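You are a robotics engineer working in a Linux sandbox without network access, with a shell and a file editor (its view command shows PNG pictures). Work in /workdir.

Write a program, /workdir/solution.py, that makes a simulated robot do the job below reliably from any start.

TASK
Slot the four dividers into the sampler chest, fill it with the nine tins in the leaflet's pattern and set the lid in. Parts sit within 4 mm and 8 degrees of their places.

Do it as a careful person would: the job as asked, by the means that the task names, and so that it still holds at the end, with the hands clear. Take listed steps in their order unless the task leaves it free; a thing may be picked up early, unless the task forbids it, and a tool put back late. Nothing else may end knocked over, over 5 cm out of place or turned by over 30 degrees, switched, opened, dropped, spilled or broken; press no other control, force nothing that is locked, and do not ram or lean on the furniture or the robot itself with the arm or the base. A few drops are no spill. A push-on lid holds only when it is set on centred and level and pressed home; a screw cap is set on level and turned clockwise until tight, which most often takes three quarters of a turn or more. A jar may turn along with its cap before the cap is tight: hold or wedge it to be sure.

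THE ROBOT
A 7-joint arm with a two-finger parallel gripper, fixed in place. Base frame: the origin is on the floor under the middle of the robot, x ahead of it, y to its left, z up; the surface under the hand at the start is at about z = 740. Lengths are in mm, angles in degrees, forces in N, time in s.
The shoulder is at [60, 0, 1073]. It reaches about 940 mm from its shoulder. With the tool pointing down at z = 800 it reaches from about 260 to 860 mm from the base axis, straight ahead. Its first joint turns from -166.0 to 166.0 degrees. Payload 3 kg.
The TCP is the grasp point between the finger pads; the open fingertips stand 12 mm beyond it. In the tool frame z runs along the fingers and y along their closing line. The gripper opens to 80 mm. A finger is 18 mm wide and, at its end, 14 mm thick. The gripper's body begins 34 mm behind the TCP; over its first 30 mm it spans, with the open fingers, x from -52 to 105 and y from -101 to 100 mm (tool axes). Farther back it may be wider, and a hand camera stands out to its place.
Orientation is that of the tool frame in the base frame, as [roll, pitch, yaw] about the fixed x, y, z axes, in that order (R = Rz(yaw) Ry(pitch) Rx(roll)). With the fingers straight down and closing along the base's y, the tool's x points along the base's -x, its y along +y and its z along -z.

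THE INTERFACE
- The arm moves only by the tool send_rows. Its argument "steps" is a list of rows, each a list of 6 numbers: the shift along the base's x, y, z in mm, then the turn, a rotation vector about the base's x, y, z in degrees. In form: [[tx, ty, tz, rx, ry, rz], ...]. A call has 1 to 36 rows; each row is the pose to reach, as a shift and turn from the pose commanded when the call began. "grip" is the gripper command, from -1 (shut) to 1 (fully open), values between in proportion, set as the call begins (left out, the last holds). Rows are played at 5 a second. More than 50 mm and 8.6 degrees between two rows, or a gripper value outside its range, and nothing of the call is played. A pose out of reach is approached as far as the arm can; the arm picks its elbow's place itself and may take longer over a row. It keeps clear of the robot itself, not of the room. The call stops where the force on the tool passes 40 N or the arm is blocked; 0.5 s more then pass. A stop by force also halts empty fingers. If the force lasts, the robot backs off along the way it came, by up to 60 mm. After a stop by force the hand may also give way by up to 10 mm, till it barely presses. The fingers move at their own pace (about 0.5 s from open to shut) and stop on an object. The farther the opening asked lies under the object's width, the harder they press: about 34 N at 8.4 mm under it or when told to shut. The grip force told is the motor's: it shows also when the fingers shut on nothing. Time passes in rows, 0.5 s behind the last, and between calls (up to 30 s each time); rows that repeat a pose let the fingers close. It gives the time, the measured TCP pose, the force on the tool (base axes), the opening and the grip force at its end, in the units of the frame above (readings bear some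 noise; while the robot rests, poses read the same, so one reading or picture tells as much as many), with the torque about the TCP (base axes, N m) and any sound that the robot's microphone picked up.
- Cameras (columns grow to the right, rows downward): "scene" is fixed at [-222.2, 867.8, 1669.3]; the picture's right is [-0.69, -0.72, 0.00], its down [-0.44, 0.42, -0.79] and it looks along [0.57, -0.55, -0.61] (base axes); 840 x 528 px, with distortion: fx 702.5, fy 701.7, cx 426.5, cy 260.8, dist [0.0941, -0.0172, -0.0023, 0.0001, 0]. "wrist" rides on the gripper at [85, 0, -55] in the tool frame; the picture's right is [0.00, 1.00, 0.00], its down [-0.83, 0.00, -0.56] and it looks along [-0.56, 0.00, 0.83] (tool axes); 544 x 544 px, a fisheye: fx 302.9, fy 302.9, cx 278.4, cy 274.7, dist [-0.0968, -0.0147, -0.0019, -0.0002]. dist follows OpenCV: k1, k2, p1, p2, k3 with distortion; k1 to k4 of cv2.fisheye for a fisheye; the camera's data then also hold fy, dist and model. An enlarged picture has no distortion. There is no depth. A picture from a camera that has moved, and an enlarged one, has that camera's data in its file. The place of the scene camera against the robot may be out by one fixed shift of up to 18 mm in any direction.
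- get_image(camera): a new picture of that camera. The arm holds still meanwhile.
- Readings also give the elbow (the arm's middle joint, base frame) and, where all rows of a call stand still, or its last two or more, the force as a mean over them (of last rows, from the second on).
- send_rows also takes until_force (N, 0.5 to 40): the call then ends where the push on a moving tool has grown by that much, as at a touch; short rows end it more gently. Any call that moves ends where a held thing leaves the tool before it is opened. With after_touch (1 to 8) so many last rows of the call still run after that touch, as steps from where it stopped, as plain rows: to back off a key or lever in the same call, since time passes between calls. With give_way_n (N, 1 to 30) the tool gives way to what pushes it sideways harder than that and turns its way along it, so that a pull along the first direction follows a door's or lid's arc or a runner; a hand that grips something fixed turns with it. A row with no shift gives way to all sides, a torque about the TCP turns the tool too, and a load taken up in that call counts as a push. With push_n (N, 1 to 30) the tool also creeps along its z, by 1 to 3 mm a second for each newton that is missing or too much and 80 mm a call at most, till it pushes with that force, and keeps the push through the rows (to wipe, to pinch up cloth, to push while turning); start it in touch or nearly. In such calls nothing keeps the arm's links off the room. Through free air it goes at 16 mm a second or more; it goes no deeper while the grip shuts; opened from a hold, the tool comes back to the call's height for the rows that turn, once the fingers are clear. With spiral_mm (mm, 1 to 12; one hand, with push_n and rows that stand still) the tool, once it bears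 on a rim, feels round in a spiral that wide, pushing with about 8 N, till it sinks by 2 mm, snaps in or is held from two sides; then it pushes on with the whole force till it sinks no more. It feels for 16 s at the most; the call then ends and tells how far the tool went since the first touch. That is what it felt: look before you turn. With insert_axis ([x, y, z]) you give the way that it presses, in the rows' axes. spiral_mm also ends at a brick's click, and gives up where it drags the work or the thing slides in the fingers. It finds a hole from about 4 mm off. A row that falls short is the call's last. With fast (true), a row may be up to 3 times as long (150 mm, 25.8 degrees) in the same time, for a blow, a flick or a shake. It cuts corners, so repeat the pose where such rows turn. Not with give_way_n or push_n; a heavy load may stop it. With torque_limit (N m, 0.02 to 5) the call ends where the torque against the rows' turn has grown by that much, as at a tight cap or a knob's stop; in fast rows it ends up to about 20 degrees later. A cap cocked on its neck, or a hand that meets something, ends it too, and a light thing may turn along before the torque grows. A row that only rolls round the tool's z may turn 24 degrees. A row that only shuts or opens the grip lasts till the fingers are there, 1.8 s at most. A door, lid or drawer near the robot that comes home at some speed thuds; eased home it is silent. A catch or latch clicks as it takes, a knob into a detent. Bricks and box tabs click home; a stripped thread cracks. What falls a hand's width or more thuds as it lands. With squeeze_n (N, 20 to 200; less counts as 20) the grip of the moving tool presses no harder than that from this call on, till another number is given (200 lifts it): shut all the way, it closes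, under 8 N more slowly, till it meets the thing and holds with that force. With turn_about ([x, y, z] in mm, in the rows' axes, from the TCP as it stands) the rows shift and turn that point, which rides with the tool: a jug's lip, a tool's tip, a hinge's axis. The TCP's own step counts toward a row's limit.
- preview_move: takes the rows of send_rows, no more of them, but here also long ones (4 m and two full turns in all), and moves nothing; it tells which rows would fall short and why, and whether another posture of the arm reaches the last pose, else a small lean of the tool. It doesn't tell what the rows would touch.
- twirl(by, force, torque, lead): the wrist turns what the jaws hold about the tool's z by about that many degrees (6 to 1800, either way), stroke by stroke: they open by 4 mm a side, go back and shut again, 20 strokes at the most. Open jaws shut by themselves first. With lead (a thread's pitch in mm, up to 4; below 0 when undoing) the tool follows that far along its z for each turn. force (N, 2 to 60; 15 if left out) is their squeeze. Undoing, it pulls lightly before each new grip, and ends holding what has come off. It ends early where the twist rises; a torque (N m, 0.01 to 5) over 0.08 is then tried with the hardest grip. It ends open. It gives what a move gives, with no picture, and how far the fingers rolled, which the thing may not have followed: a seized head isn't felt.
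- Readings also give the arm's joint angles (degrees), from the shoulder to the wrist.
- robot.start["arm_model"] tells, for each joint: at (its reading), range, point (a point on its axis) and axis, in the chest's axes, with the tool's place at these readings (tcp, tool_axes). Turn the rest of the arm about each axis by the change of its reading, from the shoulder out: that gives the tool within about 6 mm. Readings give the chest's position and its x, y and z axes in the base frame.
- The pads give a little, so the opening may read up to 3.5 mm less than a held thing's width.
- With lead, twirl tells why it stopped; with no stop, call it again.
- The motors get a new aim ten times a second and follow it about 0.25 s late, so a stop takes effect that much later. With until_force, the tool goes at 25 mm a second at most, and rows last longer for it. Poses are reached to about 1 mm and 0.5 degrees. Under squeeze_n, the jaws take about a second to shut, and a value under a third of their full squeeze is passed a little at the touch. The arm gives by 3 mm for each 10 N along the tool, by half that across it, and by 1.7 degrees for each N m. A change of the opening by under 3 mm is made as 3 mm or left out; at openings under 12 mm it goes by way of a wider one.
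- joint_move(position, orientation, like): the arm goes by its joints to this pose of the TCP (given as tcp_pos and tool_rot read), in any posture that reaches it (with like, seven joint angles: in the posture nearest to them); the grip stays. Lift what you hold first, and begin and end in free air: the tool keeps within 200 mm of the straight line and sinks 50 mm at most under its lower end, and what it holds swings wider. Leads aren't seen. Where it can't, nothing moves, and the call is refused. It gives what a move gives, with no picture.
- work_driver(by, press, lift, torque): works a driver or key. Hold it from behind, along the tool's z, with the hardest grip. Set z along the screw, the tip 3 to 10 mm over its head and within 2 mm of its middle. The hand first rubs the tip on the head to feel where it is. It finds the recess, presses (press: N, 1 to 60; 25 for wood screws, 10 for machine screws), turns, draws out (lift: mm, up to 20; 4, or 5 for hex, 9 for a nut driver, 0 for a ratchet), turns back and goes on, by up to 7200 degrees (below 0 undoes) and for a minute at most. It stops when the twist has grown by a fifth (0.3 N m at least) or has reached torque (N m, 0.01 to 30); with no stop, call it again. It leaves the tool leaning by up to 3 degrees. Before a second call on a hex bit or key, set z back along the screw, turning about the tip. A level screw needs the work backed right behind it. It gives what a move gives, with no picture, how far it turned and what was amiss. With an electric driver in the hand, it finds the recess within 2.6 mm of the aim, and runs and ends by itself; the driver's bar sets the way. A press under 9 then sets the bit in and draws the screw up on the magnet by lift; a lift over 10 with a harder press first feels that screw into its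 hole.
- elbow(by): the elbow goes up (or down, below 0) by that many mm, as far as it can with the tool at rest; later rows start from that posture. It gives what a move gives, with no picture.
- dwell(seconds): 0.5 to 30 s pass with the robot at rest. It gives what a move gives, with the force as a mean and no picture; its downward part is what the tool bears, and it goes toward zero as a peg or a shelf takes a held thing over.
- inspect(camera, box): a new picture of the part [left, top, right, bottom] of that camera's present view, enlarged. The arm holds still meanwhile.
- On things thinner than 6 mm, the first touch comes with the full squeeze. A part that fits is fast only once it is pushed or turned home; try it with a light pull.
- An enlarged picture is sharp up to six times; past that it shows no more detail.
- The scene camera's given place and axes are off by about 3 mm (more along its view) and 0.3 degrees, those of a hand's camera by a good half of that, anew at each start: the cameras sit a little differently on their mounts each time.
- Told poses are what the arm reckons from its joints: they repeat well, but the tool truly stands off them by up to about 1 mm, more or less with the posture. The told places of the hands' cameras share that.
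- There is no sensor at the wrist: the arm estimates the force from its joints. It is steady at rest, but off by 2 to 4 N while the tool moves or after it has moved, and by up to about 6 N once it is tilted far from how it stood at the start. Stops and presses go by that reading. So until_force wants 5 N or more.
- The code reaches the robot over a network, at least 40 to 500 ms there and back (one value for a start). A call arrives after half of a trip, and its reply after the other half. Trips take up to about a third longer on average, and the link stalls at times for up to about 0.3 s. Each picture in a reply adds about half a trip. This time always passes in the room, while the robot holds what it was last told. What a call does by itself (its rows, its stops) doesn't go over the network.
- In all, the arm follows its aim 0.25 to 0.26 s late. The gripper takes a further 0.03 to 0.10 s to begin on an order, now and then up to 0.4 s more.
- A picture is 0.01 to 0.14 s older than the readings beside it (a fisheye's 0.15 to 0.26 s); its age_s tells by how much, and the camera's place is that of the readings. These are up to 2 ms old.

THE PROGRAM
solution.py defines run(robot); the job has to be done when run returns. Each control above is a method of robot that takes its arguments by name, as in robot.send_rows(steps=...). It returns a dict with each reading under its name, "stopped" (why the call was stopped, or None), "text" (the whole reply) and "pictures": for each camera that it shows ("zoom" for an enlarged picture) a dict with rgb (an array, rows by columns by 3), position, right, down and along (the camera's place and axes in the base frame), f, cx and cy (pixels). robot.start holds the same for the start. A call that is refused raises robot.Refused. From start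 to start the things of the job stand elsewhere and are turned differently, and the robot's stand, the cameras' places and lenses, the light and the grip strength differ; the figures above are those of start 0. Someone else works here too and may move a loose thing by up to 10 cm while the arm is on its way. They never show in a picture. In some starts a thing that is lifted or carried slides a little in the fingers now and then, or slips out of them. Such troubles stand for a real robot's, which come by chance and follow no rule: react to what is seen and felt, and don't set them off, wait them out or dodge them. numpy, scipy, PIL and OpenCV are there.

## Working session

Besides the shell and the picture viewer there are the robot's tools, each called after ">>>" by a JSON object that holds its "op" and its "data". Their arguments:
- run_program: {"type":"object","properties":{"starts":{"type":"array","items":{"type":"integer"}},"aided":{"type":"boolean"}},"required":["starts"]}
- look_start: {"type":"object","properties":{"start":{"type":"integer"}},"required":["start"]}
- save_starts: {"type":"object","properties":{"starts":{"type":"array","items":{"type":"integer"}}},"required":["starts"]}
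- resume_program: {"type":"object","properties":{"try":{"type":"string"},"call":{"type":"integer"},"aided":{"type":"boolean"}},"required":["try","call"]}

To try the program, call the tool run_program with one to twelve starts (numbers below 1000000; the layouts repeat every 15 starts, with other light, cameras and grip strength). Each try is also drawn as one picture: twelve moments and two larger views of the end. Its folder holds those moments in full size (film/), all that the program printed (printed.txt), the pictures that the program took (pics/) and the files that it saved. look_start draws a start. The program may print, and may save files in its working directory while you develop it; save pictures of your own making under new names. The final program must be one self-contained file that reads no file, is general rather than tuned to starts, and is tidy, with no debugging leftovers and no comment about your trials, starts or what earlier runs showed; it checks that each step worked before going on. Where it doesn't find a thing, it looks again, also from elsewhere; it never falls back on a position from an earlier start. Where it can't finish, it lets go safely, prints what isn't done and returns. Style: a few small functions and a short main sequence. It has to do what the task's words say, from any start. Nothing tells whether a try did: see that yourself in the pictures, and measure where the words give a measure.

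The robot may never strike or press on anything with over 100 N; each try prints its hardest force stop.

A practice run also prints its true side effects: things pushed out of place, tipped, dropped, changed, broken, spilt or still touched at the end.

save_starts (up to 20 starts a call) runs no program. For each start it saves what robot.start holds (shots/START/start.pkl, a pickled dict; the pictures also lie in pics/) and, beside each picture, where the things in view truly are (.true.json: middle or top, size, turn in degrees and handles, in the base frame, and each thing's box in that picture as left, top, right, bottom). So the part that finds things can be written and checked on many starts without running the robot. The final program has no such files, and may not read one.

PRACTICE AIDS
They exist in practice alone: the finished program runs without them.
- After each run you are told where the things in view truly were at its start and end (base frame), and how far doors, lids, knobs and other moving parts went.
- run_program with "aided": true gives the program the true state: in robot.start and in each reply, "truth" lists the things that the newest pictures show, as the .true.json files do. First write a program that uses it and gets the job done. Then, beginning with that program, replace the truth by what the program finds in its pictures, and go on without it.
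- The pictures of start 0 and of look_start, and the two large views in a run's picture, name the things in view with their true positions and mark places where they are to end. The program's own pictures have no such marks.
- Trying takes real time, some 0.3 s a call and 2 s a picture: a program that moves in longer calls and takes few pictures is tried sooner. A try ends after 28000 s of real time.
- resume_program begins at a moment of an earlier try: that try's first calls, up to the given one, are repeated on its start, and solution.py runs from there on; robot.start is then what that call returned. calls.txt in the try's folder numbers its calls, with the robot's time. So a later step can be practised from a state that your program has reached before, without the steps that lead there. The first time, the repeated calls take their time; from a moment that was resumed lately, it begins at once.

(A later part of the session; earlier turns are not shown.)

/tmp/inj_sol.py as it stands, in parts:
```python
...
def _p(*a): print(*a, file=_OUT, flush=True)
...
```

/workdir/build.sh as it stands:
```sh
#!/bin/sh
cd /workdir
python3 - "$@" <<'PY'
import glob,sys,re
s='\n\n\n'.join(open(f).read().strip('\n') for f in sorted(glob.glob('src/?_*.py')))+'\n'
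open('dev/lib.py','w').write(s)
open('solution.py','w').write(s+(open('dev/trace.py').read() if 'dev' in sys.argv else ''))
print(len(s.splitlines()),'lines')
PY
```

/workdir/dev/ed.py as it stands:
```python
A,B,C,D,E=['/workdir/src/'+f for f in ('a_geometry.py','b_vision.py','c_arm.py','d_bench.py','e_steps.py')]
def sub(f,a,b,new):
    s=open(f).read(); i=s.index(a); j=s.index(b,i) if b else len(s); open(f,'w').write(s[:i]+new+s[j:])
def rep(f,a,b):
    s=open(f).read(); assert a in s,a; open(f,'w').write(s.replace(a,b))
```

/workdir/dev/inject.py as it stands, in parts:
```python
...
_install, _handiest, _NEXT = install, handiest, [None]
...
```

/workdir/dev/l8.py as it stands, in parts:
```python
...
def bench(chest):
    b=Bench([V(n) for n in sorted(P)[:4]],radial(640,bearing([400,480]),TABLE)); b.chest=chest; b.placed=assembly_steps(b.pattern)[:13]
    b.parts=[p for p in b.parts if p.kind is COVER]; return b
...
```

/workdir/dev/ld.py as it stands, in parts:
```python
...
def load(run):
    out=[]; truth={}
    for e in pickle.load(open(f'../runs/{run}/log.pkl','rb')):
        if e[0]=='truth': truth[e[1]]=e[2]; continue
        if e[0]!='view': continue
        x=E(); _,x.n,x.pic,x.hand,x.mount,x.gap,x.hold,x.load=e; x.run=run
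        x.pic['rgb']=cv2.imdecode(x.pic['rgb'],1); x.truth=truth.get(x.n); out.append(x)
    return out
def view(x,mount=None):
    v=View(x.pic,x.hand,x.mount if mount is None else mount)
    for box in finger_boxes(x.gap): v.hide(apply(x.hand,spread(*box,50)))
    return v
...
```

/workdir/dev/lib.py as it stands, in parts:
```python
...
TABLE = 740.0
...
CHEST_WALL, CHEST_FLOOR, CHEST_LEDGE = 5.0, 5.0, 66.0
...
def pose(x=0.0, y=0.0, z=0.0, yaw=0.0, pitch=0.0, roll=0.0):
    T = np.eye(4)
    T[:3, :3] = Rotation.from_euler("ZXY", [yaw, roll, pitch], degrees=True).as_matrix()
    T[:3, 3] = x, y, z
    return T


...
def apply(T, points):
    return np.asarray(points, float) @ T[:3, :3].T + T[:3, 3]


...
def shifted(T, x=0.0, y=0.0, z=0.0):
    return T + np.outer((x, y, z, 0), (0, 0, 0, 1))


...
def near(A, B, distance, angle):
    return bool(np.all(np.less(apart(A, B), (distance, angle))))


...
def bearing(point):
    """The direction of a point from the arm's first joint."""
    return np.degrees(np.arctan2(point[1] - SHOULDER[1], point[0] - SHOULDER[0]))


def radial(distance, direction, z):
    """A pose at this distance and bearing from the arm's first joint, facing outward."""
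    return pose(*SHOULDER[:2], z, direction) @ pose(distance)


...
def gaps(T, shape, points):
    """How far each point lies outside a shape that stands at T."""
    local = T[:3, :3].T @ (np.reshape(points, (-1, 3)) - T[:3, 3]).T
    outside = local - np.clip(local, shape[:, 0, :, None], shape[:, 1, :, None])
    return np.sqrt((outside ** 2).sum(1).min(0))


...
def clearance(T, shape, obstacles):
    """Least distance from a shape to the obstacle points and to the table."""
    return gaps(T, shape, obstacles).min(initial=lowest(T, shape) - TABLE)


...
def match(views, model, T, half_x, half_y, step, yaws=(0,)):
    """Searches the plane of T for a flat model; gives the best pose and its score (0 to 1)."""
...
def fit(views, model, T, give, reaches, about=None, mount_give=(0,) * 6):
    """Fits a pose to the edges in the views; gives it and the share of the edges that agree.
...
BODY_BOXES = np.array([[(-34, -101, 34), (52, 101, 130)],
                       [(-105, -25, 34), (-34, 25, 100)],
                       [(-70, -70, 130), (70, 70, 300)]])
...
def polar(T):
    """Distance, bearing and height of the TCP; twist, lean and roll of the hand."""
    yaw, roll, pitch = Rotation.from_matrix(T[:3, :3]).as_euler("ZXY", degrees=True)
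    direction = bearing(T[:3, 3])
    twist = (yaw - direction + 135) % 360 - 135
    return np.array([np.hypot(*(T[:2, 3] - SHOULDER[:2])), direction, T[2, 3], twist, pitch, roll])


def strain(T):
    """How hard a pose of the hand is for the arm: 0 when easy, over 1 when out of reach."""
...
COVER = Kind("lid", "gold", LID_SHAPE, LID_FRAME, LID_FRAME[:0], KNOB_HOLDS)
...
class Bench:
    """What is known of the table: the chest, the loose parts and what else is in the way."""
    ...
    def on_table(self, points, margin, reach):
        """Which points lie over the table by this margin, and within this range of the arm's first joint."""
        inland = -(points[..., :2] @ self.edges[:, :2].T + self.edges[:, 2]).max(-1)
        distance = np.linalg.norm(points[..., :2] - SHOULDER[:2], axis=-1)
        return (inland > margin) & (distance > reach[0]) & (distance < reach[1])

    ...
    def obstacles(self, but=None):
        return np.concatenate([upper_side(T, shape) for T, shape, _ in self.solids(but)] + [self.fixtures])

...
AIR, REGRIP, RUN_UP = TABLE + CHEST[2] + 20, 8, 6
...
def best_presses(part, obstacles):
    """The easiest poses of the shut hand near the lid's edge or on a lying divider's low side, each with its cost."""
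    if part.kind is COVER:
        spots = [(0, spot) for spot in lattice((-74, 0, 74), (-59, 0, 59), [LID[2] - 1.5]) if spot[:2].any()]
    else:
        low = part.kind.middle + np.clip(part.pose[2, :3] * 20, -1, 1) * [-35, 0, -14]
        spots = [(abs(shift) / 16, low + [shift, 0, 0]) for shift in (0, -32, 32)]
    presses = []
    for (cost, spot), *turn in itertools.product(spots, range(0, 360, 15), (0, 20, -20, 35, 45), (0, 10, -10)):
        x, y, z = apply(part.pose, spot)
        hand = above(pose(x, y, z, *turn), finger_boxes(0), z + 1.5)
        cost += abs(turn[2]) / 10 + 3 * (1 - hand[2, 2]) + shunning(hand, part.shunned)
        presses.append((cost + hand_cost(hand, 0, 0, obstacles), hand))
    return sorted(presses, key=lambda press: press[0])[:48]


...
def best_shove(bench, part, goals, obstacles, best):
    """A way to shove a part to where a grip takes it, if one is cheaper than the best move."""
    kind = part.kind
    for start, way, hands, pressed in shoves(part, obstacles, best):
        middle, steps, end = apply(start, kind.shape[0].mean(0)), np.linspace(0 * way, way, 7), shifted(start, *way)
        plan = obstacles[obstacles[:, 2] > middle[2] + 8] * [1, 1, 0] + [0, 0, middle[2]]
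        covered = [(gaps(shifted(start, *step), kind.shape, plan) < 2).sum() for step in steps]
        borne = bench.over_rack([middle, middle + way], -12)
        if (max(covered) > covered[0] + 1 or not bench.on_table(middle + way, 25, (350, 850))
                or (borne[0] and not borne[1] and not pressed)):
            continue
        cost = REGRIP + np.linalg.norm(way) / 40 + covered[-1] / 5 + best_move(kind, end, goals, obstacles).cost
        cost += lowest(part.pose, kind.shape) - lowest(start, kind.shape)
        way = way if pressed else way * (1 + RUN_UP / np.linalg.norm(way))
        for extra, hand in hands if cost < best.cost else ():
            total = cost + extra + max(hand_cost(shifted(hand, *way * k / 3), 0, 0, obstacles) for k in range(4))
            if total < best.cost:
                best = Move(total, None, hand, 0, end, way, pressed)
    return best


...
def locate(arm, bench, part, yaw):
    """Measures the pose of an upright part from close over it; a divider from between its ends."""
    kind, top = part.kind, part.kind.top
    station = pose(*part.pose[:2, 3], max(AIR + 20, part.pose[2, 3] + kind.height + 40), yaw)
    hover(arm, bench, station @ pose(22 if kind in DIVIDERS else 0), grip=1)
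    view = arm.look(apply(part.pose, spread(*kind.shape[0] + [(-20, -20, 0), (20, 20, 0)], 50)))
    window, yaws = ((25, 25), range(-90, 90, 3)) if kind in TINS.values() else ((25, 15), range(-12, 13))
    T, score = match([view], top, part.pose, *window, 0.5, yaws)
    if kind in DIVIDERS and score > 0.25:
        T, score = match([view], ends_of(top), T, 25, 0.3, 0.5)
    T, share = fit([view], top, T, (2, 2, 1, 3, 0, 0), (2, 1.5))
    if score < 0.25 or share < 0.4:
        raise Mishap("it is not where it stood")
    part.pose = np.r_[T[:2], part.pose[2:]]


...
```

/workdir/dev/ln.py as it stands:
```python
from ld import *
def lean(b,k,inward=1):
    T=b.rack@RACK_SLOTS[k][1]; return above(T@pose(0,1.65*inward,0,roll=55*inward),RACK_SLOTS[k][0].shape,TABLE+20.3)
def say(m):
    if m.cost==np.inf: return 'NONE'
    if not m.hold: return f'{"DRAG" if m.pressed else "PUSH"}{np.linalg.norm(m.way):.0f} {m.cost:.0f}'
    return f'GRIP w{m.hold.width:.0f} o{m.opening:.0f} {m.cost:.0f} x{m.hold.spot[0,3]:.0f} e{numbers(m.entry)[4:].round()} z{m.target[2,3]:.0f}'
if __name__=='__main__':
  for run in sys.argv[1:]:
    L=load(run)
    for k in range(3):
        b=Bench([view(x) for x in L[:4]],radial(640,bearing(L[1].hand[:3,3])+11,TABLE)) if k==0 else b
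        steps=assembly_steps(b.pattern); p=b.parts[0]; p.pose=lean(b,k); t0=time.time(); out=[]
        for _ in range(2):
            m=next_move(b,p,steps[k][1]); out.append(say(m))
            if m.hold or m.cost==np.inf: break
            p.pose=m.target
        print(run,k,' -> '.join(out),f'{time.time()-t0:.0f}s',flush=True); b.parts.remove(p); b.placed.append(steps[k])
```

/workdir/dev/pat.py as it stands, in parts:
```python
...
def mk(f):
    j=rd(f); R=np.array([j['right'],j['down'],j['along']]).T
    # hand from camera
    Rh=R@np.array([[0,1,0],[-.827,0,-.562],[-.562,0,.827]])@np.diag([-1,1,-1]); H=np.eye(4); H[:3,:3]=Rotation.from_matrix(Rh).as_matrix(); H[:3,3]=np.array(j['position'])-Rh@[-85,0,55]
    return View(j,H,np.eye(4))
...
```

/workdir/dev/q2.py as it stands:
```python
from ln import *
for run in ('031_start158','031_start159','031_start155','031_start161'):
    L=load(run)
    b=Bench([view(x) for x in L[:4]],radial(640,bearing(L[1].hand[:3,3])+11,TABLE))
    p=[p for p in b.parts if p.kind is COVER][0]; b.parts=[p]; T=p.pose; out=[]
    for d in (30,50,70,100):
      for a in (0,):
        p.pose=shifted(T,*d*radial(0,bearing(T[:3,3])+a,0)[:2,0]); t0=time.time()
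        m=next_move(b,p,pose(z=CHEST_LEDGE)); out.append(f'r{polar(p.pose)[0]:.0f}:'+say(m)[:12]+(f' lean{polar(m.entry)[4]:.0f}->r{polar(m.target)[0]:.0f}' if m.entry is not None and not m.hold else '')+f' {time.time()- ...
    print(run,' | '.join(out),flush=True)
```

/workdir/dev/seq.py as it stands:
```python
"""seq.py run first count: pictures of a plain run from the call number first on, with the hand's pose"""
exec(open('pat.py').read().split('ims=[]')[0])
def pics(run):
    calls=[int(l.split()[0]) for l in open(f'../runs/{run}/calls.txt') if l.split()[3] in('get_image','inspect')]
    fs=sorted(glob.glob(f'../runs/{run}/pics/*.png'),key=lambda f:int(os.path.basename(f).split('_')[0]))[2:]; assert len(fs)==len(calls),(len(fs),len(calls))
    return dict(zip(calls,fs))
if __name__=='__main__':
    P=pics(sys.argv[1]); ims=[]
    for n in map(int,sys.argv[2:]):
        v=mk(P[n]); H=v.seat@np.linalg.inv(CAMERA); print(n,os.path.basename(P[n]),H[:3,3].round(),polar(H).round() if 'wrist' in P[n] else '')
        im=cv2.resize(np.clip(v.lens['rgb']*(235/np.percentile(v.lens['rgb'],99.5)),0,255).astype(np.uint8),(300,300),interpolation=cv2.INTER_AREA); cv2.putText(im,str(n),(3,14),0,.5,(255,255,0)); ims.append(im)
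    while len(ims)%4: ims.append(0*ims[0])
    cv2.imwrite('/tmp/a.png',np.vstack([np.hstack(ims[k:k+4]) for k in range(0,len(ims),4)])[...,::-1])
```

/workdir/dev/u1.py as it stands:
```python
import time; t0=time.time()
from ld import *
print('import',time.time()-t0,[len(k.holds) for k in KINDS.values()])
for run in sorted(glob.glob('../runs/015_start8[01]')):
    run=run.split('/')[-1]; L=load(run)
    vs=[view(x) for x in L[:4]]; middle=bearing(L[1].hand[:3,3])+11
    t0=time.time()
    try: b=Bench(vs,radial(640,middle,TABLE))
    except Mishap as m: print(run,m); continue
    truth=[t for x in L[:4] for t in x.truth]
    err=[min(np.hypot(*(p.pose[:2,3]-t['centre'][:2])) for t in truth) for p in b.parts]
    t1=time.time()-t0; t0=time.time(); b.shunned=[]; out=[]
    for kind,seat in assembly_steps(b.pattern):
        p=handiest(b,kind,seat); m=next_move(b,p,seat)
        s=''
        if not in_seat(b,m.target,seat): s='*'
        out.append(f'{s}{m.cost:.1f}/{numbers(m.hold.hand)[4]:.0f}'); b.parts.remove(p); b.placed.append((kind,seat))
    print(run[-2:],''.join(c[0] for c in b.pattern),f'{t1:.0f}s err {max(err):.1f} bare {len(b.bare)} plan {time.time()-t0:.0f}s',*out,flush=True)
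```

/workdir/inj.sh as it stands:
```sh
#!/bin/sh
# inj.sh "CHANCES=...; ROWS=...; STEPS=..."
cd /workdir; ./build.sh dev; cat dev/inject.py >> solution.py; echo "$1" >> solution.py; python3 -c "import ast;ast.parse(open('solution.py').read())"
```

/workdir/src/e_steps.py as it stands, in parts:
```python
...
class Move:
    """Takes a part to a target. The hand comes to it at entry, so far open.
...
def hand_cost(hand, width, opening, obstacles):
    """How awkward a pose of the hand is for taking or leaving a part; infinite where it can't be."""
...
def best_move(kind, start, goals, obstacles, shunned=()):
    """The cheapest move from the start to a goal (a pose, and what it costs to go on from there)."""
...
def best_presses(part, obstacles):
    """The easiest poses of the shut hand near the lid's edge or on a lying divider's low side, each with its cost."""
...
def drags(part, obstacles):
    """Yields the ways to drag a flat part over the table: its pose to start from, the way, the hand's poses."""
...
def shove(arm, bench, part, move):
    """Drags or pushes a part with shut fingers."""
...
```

```bash
cd /workdir/dev; cat > q3.py <<'E'
from ln import *
L=load('031_start158')
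b=Bench([view(x) for x in L[:4]],radial(640,bearing(L[1].hand[:3,3])+11,TABLE))
p=[p for p in b.parts if p.kind is COVER][0]; b.parts=[p]; p.pose=pose(310,902,740,72); obs=b.obstacles(but=p)
goals=[(b.chest@pose(z=CHEST_LEDGE)@pose(yaw=y),0) for y in (0,180)]
P=best_presses(p,obs)
for c,h in P[:48:6]: print(round(c,1),polar(h).round(),round(strain(h),2), round(clearance(h,BODY_BOXES,obs),1))
for start,way,hands,_ in drags(p,obs):
    end=shifted(start,*way); r=polar(end)[0]
    if r>880 or np.linalg.norm(way)>110: continue
    middle=apply(start,(0,0,2)); plan=obs[obs[:,2]>middle[2]+8]*[1,1,0]+[0,0,middle[2]]
    cov=[(gaps(shifted(start,*s),p.kind.shape,plan)<2).sum() for s in np.linspace(0*way,way,7)]
    print(way.round(),round(r),max(cov),b.on_table(middle+way,25,(350,900)),round(best_move(COVER,end,goals,obs).cost,1),round(min(e+max(hand_cost(shifted(h,*way*k/3),0,0,obs) for k in range(4)) for e,h in hands),1))
E
python3 q3.py
```

```text
2.6 [861.  71. 759. 169.  35.   0.] 0.6 17.0
3.4 [862.  75. 759. 150.  35.   0.] 0.87 17.0
inf [861.  71. 758. -71.   0.  10.] 2.22 34.2
inf [861.  71. 761. -71. -20.  10.] 1.76 12.3
inf [861.  71. 761. -71.  45.  10.] 4.55 -9.0
inf [861.  71. 761. -56.  20.  10.] 3.65 17.0
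inf [861.  71. 761. -56.  35.  10.] 4.86 1.7
inf [861.  71. 758. -41.   0.  10.] 2.51 34.2
[-49. -49.   0.] 876 0 True 5.4 inf
[-35. -61.   0.] 868 0 True 4.5 inf
[-18. -68.   0.] 866 0 True 4.3 inf
[ -0. -70.   0.] 869 0 True 4.6 inf
[ 18. -68.   0.] 876 0 True 5.5 6.7
[-91. -53.   0.] 864 0 True 4.1 inf
[-74. -74.   0.] 846 0 True 2.9 inf
[-53. -91.   0.] 835 0 True 2.7 inf
[ -27. -101.    0.] 831 0 True 2.5 inf
[  -0. -105.    0.] 835 0 True 2.5 inf
[  27. -101.    0.] 847 0 True 3.2 inf
[ 53. -91.   0.] 866 0 True 4.2 inf
```

```bash
cd /workdir; PYTHONPATH=dev python3 - <<'E'
from ed import *
rep(E,"bench.on_table(middle + way, 25, (350, 850))","bench.on_table(middle + way, 25, (350, 950))")
rep(E,'''        cost = REGRIP + np.linalg.norm(way) / 40 + covered[-1] / 5 + best_move(kind, end, goals, obstacles).cost
''','''        onward = best_move(kind, end, goals, obstacles).cost
        if kind is COVER:  # drawing it nearer is a gain even where no grip takes it yet
            onward = min(onward, polar(end)[0] / 10)
        cost = REGRIP + np.linalg.norm(way) / 40 + covered[-1] / 5 + onward
''')
rep(E,"(0, 20, -20, 35, 45), (0, 10, -10)","(0, 20, -20, 28, 35, 45), (0, 10, -10)")
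E
./build.sh dev; awk 'length>120' dev/lib.py; cd dev; python3 q2.py; python3 u1.py | tail -2
```

```text
1453 lines
031_start158 r901:DRAG70 15 lean-20->r831 17s | r921:DRAG70 18 lean28->r854 16s | r941:DRAG70 22 lean35->r873 15s | r971:NONE 13s
031_start159 r875:GRIP w25 o43 0s | r895:DRAG70 14 lean20->r826 17s | r915:DRAG70 15 lean20->r846 18s | r945:DRAG105 19 lean28->r851 14s
031_start155 r812:GRIP w25 o43 0s | r832:GRIP w25 o43 0s | r852:GRIP w25 o43 0s | r882:GRIP w25 o43 0s
031_start161 r855:GRIP w25 o43 0s | r875:GRIP w25 o43 0s | r895:DRAG35 17 lean35->r861 11s | r925:DRAG70 19 lean-20->r876 14s
80 yrgryrgry 3s err 5.0 bare 3231 plan 1s 2.2/0 2.2/0 2.3/0 1.9/0 1.4/0 1.2/0 0.9/0 1.2/0 0.8/0 1.1/0 2.2/12 1.6/0 1.5/0 1.6/12
81 yrgryrgry 3s err 3.1 bare 2338 plan 2s 2.3/0 2.3/0 2.4/0 2.1/0 1.1/0 1.1/0 1.2/0 0.9/0 1.2/0 1.1/0 1.3/0 1.4/0 9.9/45 3.1/30
```

>>> {"op": "run_program", "data": {"starts": [3008], "aided": true}}

```text
start 3008: the program ran to its end; ended at 529 s after 284 calls; force stops 0; side effects: none; picture: runs/035_start3008/film.png
truly, at the start (base frame, mm): sampler chest middle [476.0, 570.0, 776.0], turned 177.0 degrees; long divider middle [151.0, 689.0, 774.0], turned -35.0 degrees; short divider middle [105.0, 623.0, 774.0], turned -35.0 degrees; long divider middle [174.0, 721.0, 774.0], turned -35.0 degrees; short divider middle [128.0, 656.0, 774.0], turned -35.0 degrees; sampler tin middle [282.0, 498.0, 769.0], turned 173.0 degrees; sampler tin middle [625.0, 413.0, 769.0], turned 137.0 degrees; sampler tin middle [531.0, 336.0, 769.0], turned 113.0 degrees; sampler tin middle [608.0, 283.0, 769.0], turned 129.0 degrees; sampler tin middle [676.0, 340.0, 769.0], turned 13.0 degrees; sampler tin middle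 [721.0, 417.0, 769.0], turned -85.0 degrees; sampler tin middle [602.0, 162.0, 769.0], turned 9.0 degrees; sampler tin middle [831.0, 310.0, 769.0], turned 168.0 degrees; sampler tin middle [431.0, 324.0, 769.0], turned 164.0 degrees; chest lid middle [307.0, 833.0, 755.0], turned 72.0 degrees
truly, at the end (base frame, mm): sampler chest middle [477.0, 570.0, 776.0], turned 177.0 degrees; long divider middle [475.0, 547.0, 771.0], turned 177.0 degrees; short divider middle [505.0, 569.0, 771.0], turned -93.0 degrees; long divider middle [478.0, 593.0, 771.0], turned 177.0 degrees; short divider middle [448.0, 572.0, 771.0], turned -93.0 degrees; sampler tin middle [424.0, 619.0, 774.0], turned 177.0 degrees; sampler tin middle [420.0, 574.0, 774.0], turned -3.0 degrees; sampler tin middle [418.0, 527.0, 774.0], turned 177.0 degrees; sampler tin middle [481.0, 616.0, 774.0], turned 177.0 degrees; sampler tin middle [531.0, 520.0, 774.0], turned -3.0 degrees; sampler tin middle [533.0, 567.0, 774.0], turned -3.0 degrees; sampler tin middle [536.0, 614.0, 774.0], turned -3.0 degrees; sampler tin middle [474.0, 524.0, 774.0], turned -3.0 degrees; sampler tin middle [475.0, 570.0, 774.0], turned 177.0 degrees; chest lid middle [476.0, 570.0, 820.0], turned 177.0 degrees; leaflet middle [691.0, 745.0, 873.0], turned -47.0 degrees
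yellow tin: it is not where it stood
The chest is assembled.
```

```bash
cd /workdir; cat >> dev/inject.py <<'E'
FARLID = 0
_install3 = install
def install(arm, bench, kind, seat):
    if kind is COVER and FARLID:
        part = _handiest(bench, kind, seat); obstacles = bench.obstacles(but=part)
        out = radial(0, bearing(part.pose[:3, 3]), 0)[:3, 0]; best = (np.inf,)
        presses = best_presses(part, obstacles)
        for r in (945, 935, 925, 915, 905):
            way = out * (r - polar(part.pose)[0])
            for e, h in presses:
                c = e + max(hand_cost(shifted(h, *way * k / 3), 0, 0, obstacles) for k in range(4)) + (945 - r)
                if c < best[0]: best = c, h, way
        _p('INJECT far lid', best[0])
        if best[0] < np.inf:
            shove(arm, bench, part, Move(0, None, best[1], 0, part.pose, best[2], True)); part.shunned.clear(); part.lost = False
    return _install3(arm, bench, kind, seat)
E
./inj.sh "CHANCES=dict(divider=0,tin=0,lid=0); ROWS=(5,12); STEPS=(13,); FARLID=1"; cd dev; python3 u1.py | tail -1
```

```text
1453 lines
81 yrgryrgry 3s err 3.1 bare 2338 plan 2s 2.3/0 2.3/0 2.4/0 2.1/0 1.1/0 1.1/0 1.2/0 0.9/0 1.2/0 1.1/0 1.3/0 1.4/0 9.9/45 3.1/30
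```

>>> {"op": "run_program", "data": {"starts": [158,159,151,156], "aided": true}}

```text
start 158: the program ran to its end; ended at 226 s after 85 calls; force stops 0; side effects: none; picture: runs/036_start158/film.png
truly, at the start (base frame, mm): sampler chest middle [476.0, 570.0, 776.0], turned 177.0 degrees; long divider middle [151.0, 689.0, 774.0], turned -35.0 degrees; short divider middle [105.0, 623.0, 774.0], turned -35.0 degrees; long divider middle [174.0, 721.0, 774.0], turned -35.0 degrees; short divider middle [128.0, 656.0, 774.0], turned -35.0 degrees; sampler tin middle [282.0, 498.0, 769.0], turned 173.0 degrees; sampler tin middle [625.0, 413.0, 769.0], turned 137.0 degrees; sampler tin middle [531.0, 336.0, 769.0], turned 113.0 degrees; sampler tin middle [608.0, 283.0, 769.0], turned 129.0 degrees; sampler tin middle [676.0, 340.0, 769.0], turned 13.0 degrees; sampler tin middle [721.0, 417.0, 769.0], turned -85.0 degrees; sampler tin middle [602.0, 162.0, 769.0], turned 9.0 degrees; sampler tin middle [831.0, 310.0, 769.0], turned 168.0 degrees; sampler tin middle [431.0, 324.0, 769.0], turned 164.0 degrees; chest lid middle [307.0, 833.0, 755.0], turned 72.0 degrees
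truly, at the end (base frame, mm): sampler chest middle [476.0, 570.0, 776.0], turned 177.0 degrees; long divider middle [151.0, 689.0, 774.0], turned -35.0 degrees; short divider middle [105.0, 623.0, 774.0], turned -35.0 degrees; long divider middle [174.0, 721.0, 774.0], turned -35.0 degrees; short divider middle [128.0, 656.0, 774.0], turned -35.0 degrees; sampler tin middle [282.0, 498.0, 769.0], turned 173.0 degrees; sampler tin middle [625.0, 413.0, 769.0], turned 137.0 degrees; sampler tin middle [531.0, 336.0, 769.0], turned 113.0 degrees; sampler tin middle [608.0, 283.0, 769.0], turned 129.0 degrees; sampler tin middle [676.0, 340.0, 769.0], turned 13.0 degrees; sampler tin middle [721.0, 417.0, 769.0], turned -85.0 degrees; sampler tin middle [602.0, 162.0, 769.0], turned 9.0 degrees; sampler tin middle [831.0, 310.0, 769.0], turned 168.0 degrees; sampler tin middle [431.0, 324.0, 769.0], turned 164.0 degrees; chest lid middle [475.0, 571.0, 820.0], turned -3.0 degrees; leaflet middle [691.0, 745.0, 873.0], turned -47.0 degrees
The chest is assembled.

start 159: the program ran to its end; ended at 295 s after 120 calls; force stops 0; side effects: none; picture: runs/036_start159/film.png
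truly, at the start (base frame, mm): sampler chest middle [322.0, 634.0, 776.0], turned 143.0 degrees; long divider middle [86.0, 568.0, 774.0], turned -47.0 degrees; short divider middle [28.0, 513.0, 774.0], turned -47.0 degrees; long divider middle [115.0, 596.0, 774.0], turned -47.0 degrees; short divider middle [57.0, 541.0, 774.0], turned -47.0 degrees; sampler tin middle [220.0, 513.0, 769.0], turned 30.0 degrees; sampler tin middle [444.0, 370.0, 769.0], turned -133.0 degrees; sampler tin middle [409.0, 482.0, 769.0], turned -103.0 degrees; sampler tin middle [598.0, 367.0, 769.0], turned 26.0 degrees; sampler tin middle [712.0, 283.0, 769.0], turned -129.0 degrees; sampler tin middle [526.0, 553.0, 769.0], turned -17.0 degrees; sampler tin middle [350.0, 378.0, 769.0], turned -57.0 degrees; sampler tin middle [599.0, 218.0, 769.0], turned 96.0 degrees; sampler tin middle [458.0, 199.0, 769.0], turned -112.0 degrees; chest lid middle [147.0, 839.0, 755.0], turned 37.0 degrees
truly, at the end (base frame, mm): sampler chest middle [322.0, 634.0, 776.0], turned 143.0 degrees; long divider middle [86.0, 568.0, 774.0], turned -47.0 degrees; short divider middle [28.0, 513.0, 774.0], turned -47.0 degrees; long divider middle [115.0, 596.0, 774.0], turned -47.0 degrees; short divider middle [57.0, 541.0, 774.0], turned -47.0 degrees; sampler tin middle [220.0, 513.0, 769.0], turned 30.0 degrees; sampler tin middle [444.0, 370.0, 769.0], turned -133.0 degrees; sampler tin middle [409.0, 482.0, 769.0], turned -103.0 degrees; sampler tin middle [598.0, 367.0, 769.0], turned 26.0 degrees; sampler tin middle [712.0, 283.0, 769.0], turned -129.0 degrees; sampler tin middle [526.0, 553.0, 769.0], turned -17.0 degrees; sampler tin middle [350.0, 378.0, 769.0], turned -57.0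 degrees; sampler tin middle [599.0, 218.0, 769.0], turned 96.0 degrees; sampler tin middle [458.0, 199.0, 769.0], turned -112.0 degrees; chest lid middle [322.0, 634.0, 820.0], turned -37.0 degrees; leaflet middle [584.0, 698.0, 873.0], turned -46.0 degrees
lid: it is not where it stood
lid: it has slid in the fingers
lid: it left the fingers
The chest is assembled.

start 151: the program ran to its end; ended at 286 s after 102 calls; force stops 0; side effects: none; picture: runs/036_start151/film.png
truly, at the start (base frame, mm): sampler chest middle [535.0, 615.0, 776.0], turned -149.0 degrees; long divider middle [204.0, 700.0, 774.0], turned -35.0 degrees; short divider middle [158.0, 634.0, 774.0], turned -35.0 degrees; long divider middle [227.0, 733.0, 774.0], turned -35.0 degrees; short divider middle [181.0, 667.0, 774.0], turned -35.0 degrees; sampler tin middle [708.0, 370.0, 769.0], turned -23.0 degrees; sampler tin middle [628.0, 315.0, 769.0], turned -134.0 degrees; sampler tin middle [605.0, 435.0, 769.0], turned 95.0 degrees; sampler tin middle [661.0, 479.0, 769.0], turned 131.0 degrees; sampler tin middle [484.0, 299.0, 769.0], turned 20.0 degrees; sampler tin middle [757.0, 497.0, 769.0], turned -52.0 degrees; sampler tin middle [411.0, 403.0, 769.0], turned -139.0 degrees; sampler tin middle [566.0, 230.0, 769.0], turned 174.0 degrees; sampler tin middle [363.0, 530.0, 769.0], turned 20.0 degrees; chest lid middle [380.0, 803.0, 755.0], turned 179.0 degrees; divider stand middle [193.0, 683.0, 751.0], turned -35.0 degrees
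truly, at the end (base frame, mm): sampler chest middle [535.0, 616.0, 776.0], turned -149.0 degrees; long divider middle [204.0, 700.0, 774.0], turned -35.0 degrees; short divider middle [158.0, 634.0, 774.0], turned -35.0 degrees; long divider middle [227.0, 733.0, 774.0], turned -35.0 degrees; short divider middle [181.0, 667.0, 774.0], turned -35.0 degrees; sampler tin middle [708.0, 370.0, 769.0], turned -23.0 degrees; sampler tin middle [628.0, 315.0, 769.0], turned -134.0 degrees; sampler tin middle [605.0, 435.0, 769.0], turned 95.0 degrees; sampler tin middle [661.0, 479.0, 769.0], turned 131.0 degrees; sampler tin middle [484.0, 299.0, 769.0], turned 20.0 degrees; sampler tin middle [757.0, 497.0, 769.0], turned -52.0 degrees; sampler tin middle [411.0, 403.0, 769.0], turned -139.0 degrees; sampler tin middle [566.0, 230.0, 769.0], turned 174.0 degrees; sampler tin middle [363.0, 530.0, 769.0], turned 20.0 degrees; chest lid middle [534.0, 616.0, 820.0], turned -149.0 degrees; leaflet middle [702.0, 816.0, 873.0], turned -45.0 degrees
lid: the fingers shut to 0.0 mm
The chest is assembled.

start 156: the program ran to its end; ended at 70 s after 35 calls; force stops 0; side effects: none; picture: runs/036_start156/film.png
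truly, at the start (base frame, mm): sampler chest middle [601.0, -383.0, 776.0], turned 123.0 degrees; long divider middle [738.0, -133.0, 774.0], turned -106.0 degrees; short divider middle [661.0, -110.0, 774.0], turned -106.0 degrees; long divider middle [776.0, -144.0, 774.0], turned -106.0 degrees; short divider middle [699.0, -121.0, 774.0], turned -106.0 degrees; sampler tin middle [474.0, -243.0, 769.0], turned -163.0 degrees; sampler tin middle [577.0, -181.0, 769.0], turned -117.0 degrees; sampler tin middle [402.0, -317.0, 769.0], turned -36.0 degrees; sampler tin middle [219.0, -546.0, 769.0], turned 96.0 degrees; sampler tin middle [605.0, -680.0, 769.0], turned 156.0 degrees; sampler tin middle [321.0, -470.0, 769.0], turned 16.0 degrees; sampler tin middle [410.0, -426.0, 769.0], turned -135.0 degrees; sampler tin middle [299.0, -582.0, 769.0], turned -165.0 degrees; sampler tin middle [448.0, -643.0, 769.0], turned -42.0 degrees; chest lid middle [856.0, -280.0, 755.0], turned -44.0 degrees; divider stand middle [718.0, -127.0, 751.0], turned -106.0 degrees
truly, at the end (base frame, mm): sampler chest middle [601.0, -383.0, 776.0], turned 122.0 degrees; long divider middle [738.0, -133.0, 774.0], turned -106.0 degrees; short divider middle [661.0, -110.0, 774.0], turned -106.0 degrees; long divider middle [776.0, -144.0, 774.0], turned -106.0 degrees; short divider middle [699.0, -121.0, 774.0], turned -106.0 degrees; sampler tin middle [474.0, -243.0, 769.0], turned -163.0 degrees; sampler tin middle [577.0, -181.0, 769.0], turned -117.0 degrees; sampler tin middle [402.0, -317.0, 769.0], turned -36.0 degrees; sampler tin middle [219.0, -546.0, 769.0], turned 96.0 degrees; sampler tin middle [605.0, -680.0, 769.0], turned 156.0 degrees; sampler tin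 middle [321.0, -470.0, 769.0], turned 16.0 degrees; sampler tin middle [410.0, -426.0, 769.0], turned -135.0 degrees; sampler tin middle [299.0, -582.0, 769.0], turned -165.0 degrees; sampler tin middle [448.0, -643.0, 769.0], turned -42.0 degrees; chest lid middle [601.0, -382.0, 820.0], turned 123.0 degrees; divider stand middle [718.0, -127.0, 751.0], turned -106.0 degrees
The chest is assembled.
```

```bash
cd /workdir; for s in 158 159 151 156; do echo == $s; grep '^shove\|^pick_up\|^    -> \|INJECT\|push_n' runs/036_start$s/trace.txt | cut -c1-200 | head -14; done
```

```text
== 158
INJECT far lid 15.900100280117034
shove lid[305.66 836.5  740.    72.11   0.     0.  ] DRAG cost 0.0 entry [ 282.93  766.08  758.82 -120.     28.      0.  ] to [305.66 836.5  740.    72.11   0.     0.  ]
  #19 t41.9 13rows {'push_n': 8} -> [302.1, 827.9, 760.7] [-179.9, -27.9, 59.8] F [1.8, -0.9, 5.1] gap 0.0 J [  63   82   25   41  -47   35 -145]  
    -> lid[314.04 857.19 740.    72.19   0.     0.  ]
shove lid[314.04 857.19 740.    72.19   0.     0.  ] DRAG cost 15.3 entry [ 291.4   786.74  758.35 -135.     20.      0.  ] to [314.04 822.19 740.    72.19   0.     0.  ]
  #25 t70.1 8rows {'push_n': 8} -> [292.9, 761.6, 755.2] [-179.4, -21.1, 45.4] F [0.8, 14.0, 12.6] gap 0.0 J [  59   66   20   68  -49   34 -122]  
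    -> lid[ 324.89  892.41  740.   -107.78   -0.     -0.  ]
    -> lid[ 324.78  892.7   740.   -107.94   -0.     -0.  ]
shove lid[ 324.78  892.7   740.   -107.94   -0.     -0.  ] DRAG cost 19.8 entry [ 358.11  804.13  758.82 -120.     28.      0.  ] to [ 275.28  843.21  740.   -107.94   -0.     -0.  ]
  #48 t150.3 14rows {'push_n': 8} -> [312.0, 761.2, 760.6] [-179.9, -28.5, 60.1] F [2.1, 1.2, 15.2] gap 0.0 J [  56   65   18   73  -53   20 -132]  
    -> lid[ 279.18  850.25  740.   -108.59   -0.      0.  ]
    -> lid[ 279.64  849.31  740.   -108.66   -0.      0.  ]
pick_up lid[ 279.64  849.31  740.   -108.66   -0.      0.  ] MOVE cost 5.8 w25 open 43 hold [ 0.  0. 25. -0. 38.  0.] entry [ 279.64  849.31  765.   -108.66   38.      0.  ] to [476.69 568.08 806.   1
== 159
INJECT far lid 13.911772733654512
shove lid[ 147.63  840.44  740.   -142.32    0.      0.  ] DRAG cost 0.0 entry [125.13 748.51 758.35 105.   -20.     0.  ] to [ 147.63  840.44  740.   -142.32    0.      0.  ]
  #19 t45.3 19rows {'push_n': 8} -> [134.7, 840.0, 759.1] [-179.8, 20.3, -74.9] F [1.2, -1.4, 6.0] gap 0.0 J [ 74  78  20  46 -16  38 -18]  
    -> lid[155.89 929.31 740.    37.46   0.    -0.  ]
    -> lid[155.83 929.55 740.    37.35   0.    -0.  ]
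shove lid[155.83 929.55 740.    37.35   0.    -0.  ] DRAG cost 17.7 entry [ 132.81  837.76  758.35 -105.     20.      0.  ] to [128.66 828.13 740.    37.35   0.    -0.  ]
  #44 t138.6 22rows {'push_n': 8} -> [105.6, 741.5, 759.1] [-179.8, -20.6, 74.9] F [-0.4, 0.9, 13.5] gap 0.0 J [  62   59   26   87  -58   25 -131]  
    -> lid[129.5  830.9  740.    37.54   0.    -0.  ]
    -> lid[129.47 831.51 740.    37.52   0.    -0.  ]
pick_up lid[129.47 831.51 740.    37.52   0.    -0.  ] MOVE cost 3.9 w25 open 43 hold [  0.    0.   24.5  60.  -22.    0. ] entry [129.47 831.51 764.5   97.52 -22.    -0.  ] to [324.08 632.22 806.   -
    -> lid[-63.22 776.51 740.    42.14   0.     0.  ]
pick_up lid[-63.22 776.51 740.    42.14   0.     0.  ] MOVE cost 1.7 w25 open 43 hold [  0.     0.    23.61 180.    12.     0.  ] entry [ -63.22  776.51  763.61 -137.86   12.      0.  ] to [322.22 634
    -> lid[ -2.56 768.12 740.    30.03  -0.    -0.  ]
    -> lid[ -3.05 768.35 740.    29.93  -0.    -0.  ]
== 151
INJECT far lid 37.145032222742536
shove lid[380.29 801.93 740.   178.84   0.     0.  ] DRAG cost 0.0 entry [ 379.09  742.95  758.99 -150.     35.      0.  ] to [380.29 801.93 740.   178.84   0.     0.  ]
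  #23 t57.6 11rows {'push_n': 8} -> [398.5, 791.0, 760.3] [180.0, -35.0, 30.0] F [-0.6, -1.4, 3.3] gap 0.0 J [  62   82   17   39  -58   40 -109]  
    -> lid[ 390.24  816.33  740.   -173.36    0.      0.  ]
pick_up lid[ 390.24  816.33  740.   -173.36    0.      0.  ] MOVE cost 15.7 w25 open 43 hold [ 0.  0. 33. 60. 38. -0.] entry [ 390.24  816.33  773.   -113.36   38.      0.  ] to [ 704.43  133.06  740.
    -> lid[393.11 844.62 740.     7.16   0.    -0.  ]
    -> lid[393.3  844.47 740.     7.04   0.    -0.  ]
shove lid[393.3  844.47 740.     7.04   0.    -0.  ] DRAG cost 28.2 entry [ 400.53  785.92  758.99 -135.     35.      0.  ] to [368.55 819.72 740.     7.04   0.    -0.  ]
  #53 t160.5 8rows {'push_n': 8} -> [380.6, 768.5, 760.2] [-179.7, -36.0, 44.9] F [3.1, 4.0, 16.5] gap 0.0 J [  58   70   13   62  -63   22 -111]  
    -> lid[369.58 823.31 740.     7.08   0.    -0.  ]
    -> lid[369.39 822.31 740.     7.04   0.    -0.  ]
pick_up lid[369.39 822.31 740.     7.04   0.    -0.  ] MOVE cost 16.1 w25 open 43 hold [   0.    0.   25. -120.   38.    0.] entry [ 369.39  822.31  765.   -112.96   38.     -0.  ] to [704.43 133.06 7
    -> lid[704.74 133.99 740.    43.47   0.     0.  ]
pick_up lid[704.74 133.99 740.    43.47   0.     0.  ] MOVE cost 0.9 w25 open 43 hold [  0.   0.  22. -30.   0.   0.] entry [704.74 133.99 762.    13.47   0.     0.  ] to [533.96 613.94 806.    31.15 
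== 156
INJECT far lid inf
    -> lid[ 855.65 -279.68  740.    136.25    0.      0.  ]
pick_up lid[ 855.65 -279.68  740.    136.25    0.      0.  ] MOVE cost 2.9 w25 open 43 hold [ 0.    0.   24.89 -0.   30.    0.  ] entry [ 855.65 -279.68  764.89  136.25   30.      0.  ] to [ 601.19 -3
```

```bash
cd /workdir; python3 - <<'E'
import glob,re
rows=[]
for f in sorted(glob.glob('runs/0[23]*/trace.txt')):
    L=open(f).read().split('\n')
    for i,l in enumerate(L):
        if l.startswith('locate lid'):
            blk=L[i+1:i+9]; m=[x for x in blk if 'match =' in x][:1]; t=[x for x in blk if 'fit =' in x][:1]
            if m and t: rows.append((float(t[0].split()[-1]),float(m[0].split()[-1]),f.split('/')[1]))
rows.sort(); print(len(rows)); print(rows[:16]); print(rows[len(rows)//2])
E
cd dev; python3 - <<'E'
import sys
sys.argv=['x']
exec(open('seq.py').read().split("if __name__")[0])
v=mk(pics('034_start3008')[248])
for T in (pose(307,833,740,72),pose(310,902,740,72)):
    P,s=match([v],COVER.top,T,25,15,0.5,range(-12,13)); P2,sh=fit([v],COVER.top,P,(2,2,1,3,0,0),(2,1.5)); print(P2[:2,3].round(),round(s,2),round(sh,2))
E
```

```text
37
[(0.02, 0.03, '036_start159'), (0.41, 0.31, '036_start151'), (0.53, 0.32, '036_start158'), (0.78, 0.63, '036_start151'), (0.8, 0.72, '036_start151'), (0.8, 0.76, '021_start143'), (0.89, 0.79, '028_start156'), (0.94, 0.81, '028_start154'), (0.94, 0.83, '036_start151'), (0.96, 0.75, '036_start158'), (0.96, 0.79, '035_start3008'), (0.96, 0.83, '028_start154'), (0.97, 0.82, '021_start135'), (0.97, 0.82, '036_start156'), (0.97, 0.83, '021_start142'), (0.98, 0.82, '021_start144')]
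(0.98, 0.83, '028_start156')
[309. 833.] 0.79 0.96
[335. 920.] 0.11 0.49
```

```bash
cd /workdir; PYTHONPATH=dev python3 - <<'E'
from ed import *
rep(E,'''    if score < 0.25 or share < 0.4:
''','''    moved_lid = kind is COVER and not near(T, part.pose, 10, 5)  # two of its sides alone may match by chance
    if score < (0.45 if moved_lid else 0.25) or share < 0.4:
''')
E
./build.sh; cmp solution.py dev/lib.py && echo plain; awk 'length>120' solution.py | wc -l; grep -c 'truth\|open(\|pickle\|INJECT\|trial\|start0' solution.py; cp solution.py dev/keep_final3.py; cd dev; python3 u1.py | tail -1
```

```text
1454 lines
plain
0
0
81 yrgryrgry 3s err 3.1 bare 2338 plan 2s 2.3/0 2.3/0 2.4/0 2.1/0 1.1/0 1.1/0 1.2/0 0.9/0 1.2/0 1.1/0 1.3/0 1.4/0 9.9/45 3.1/30
```

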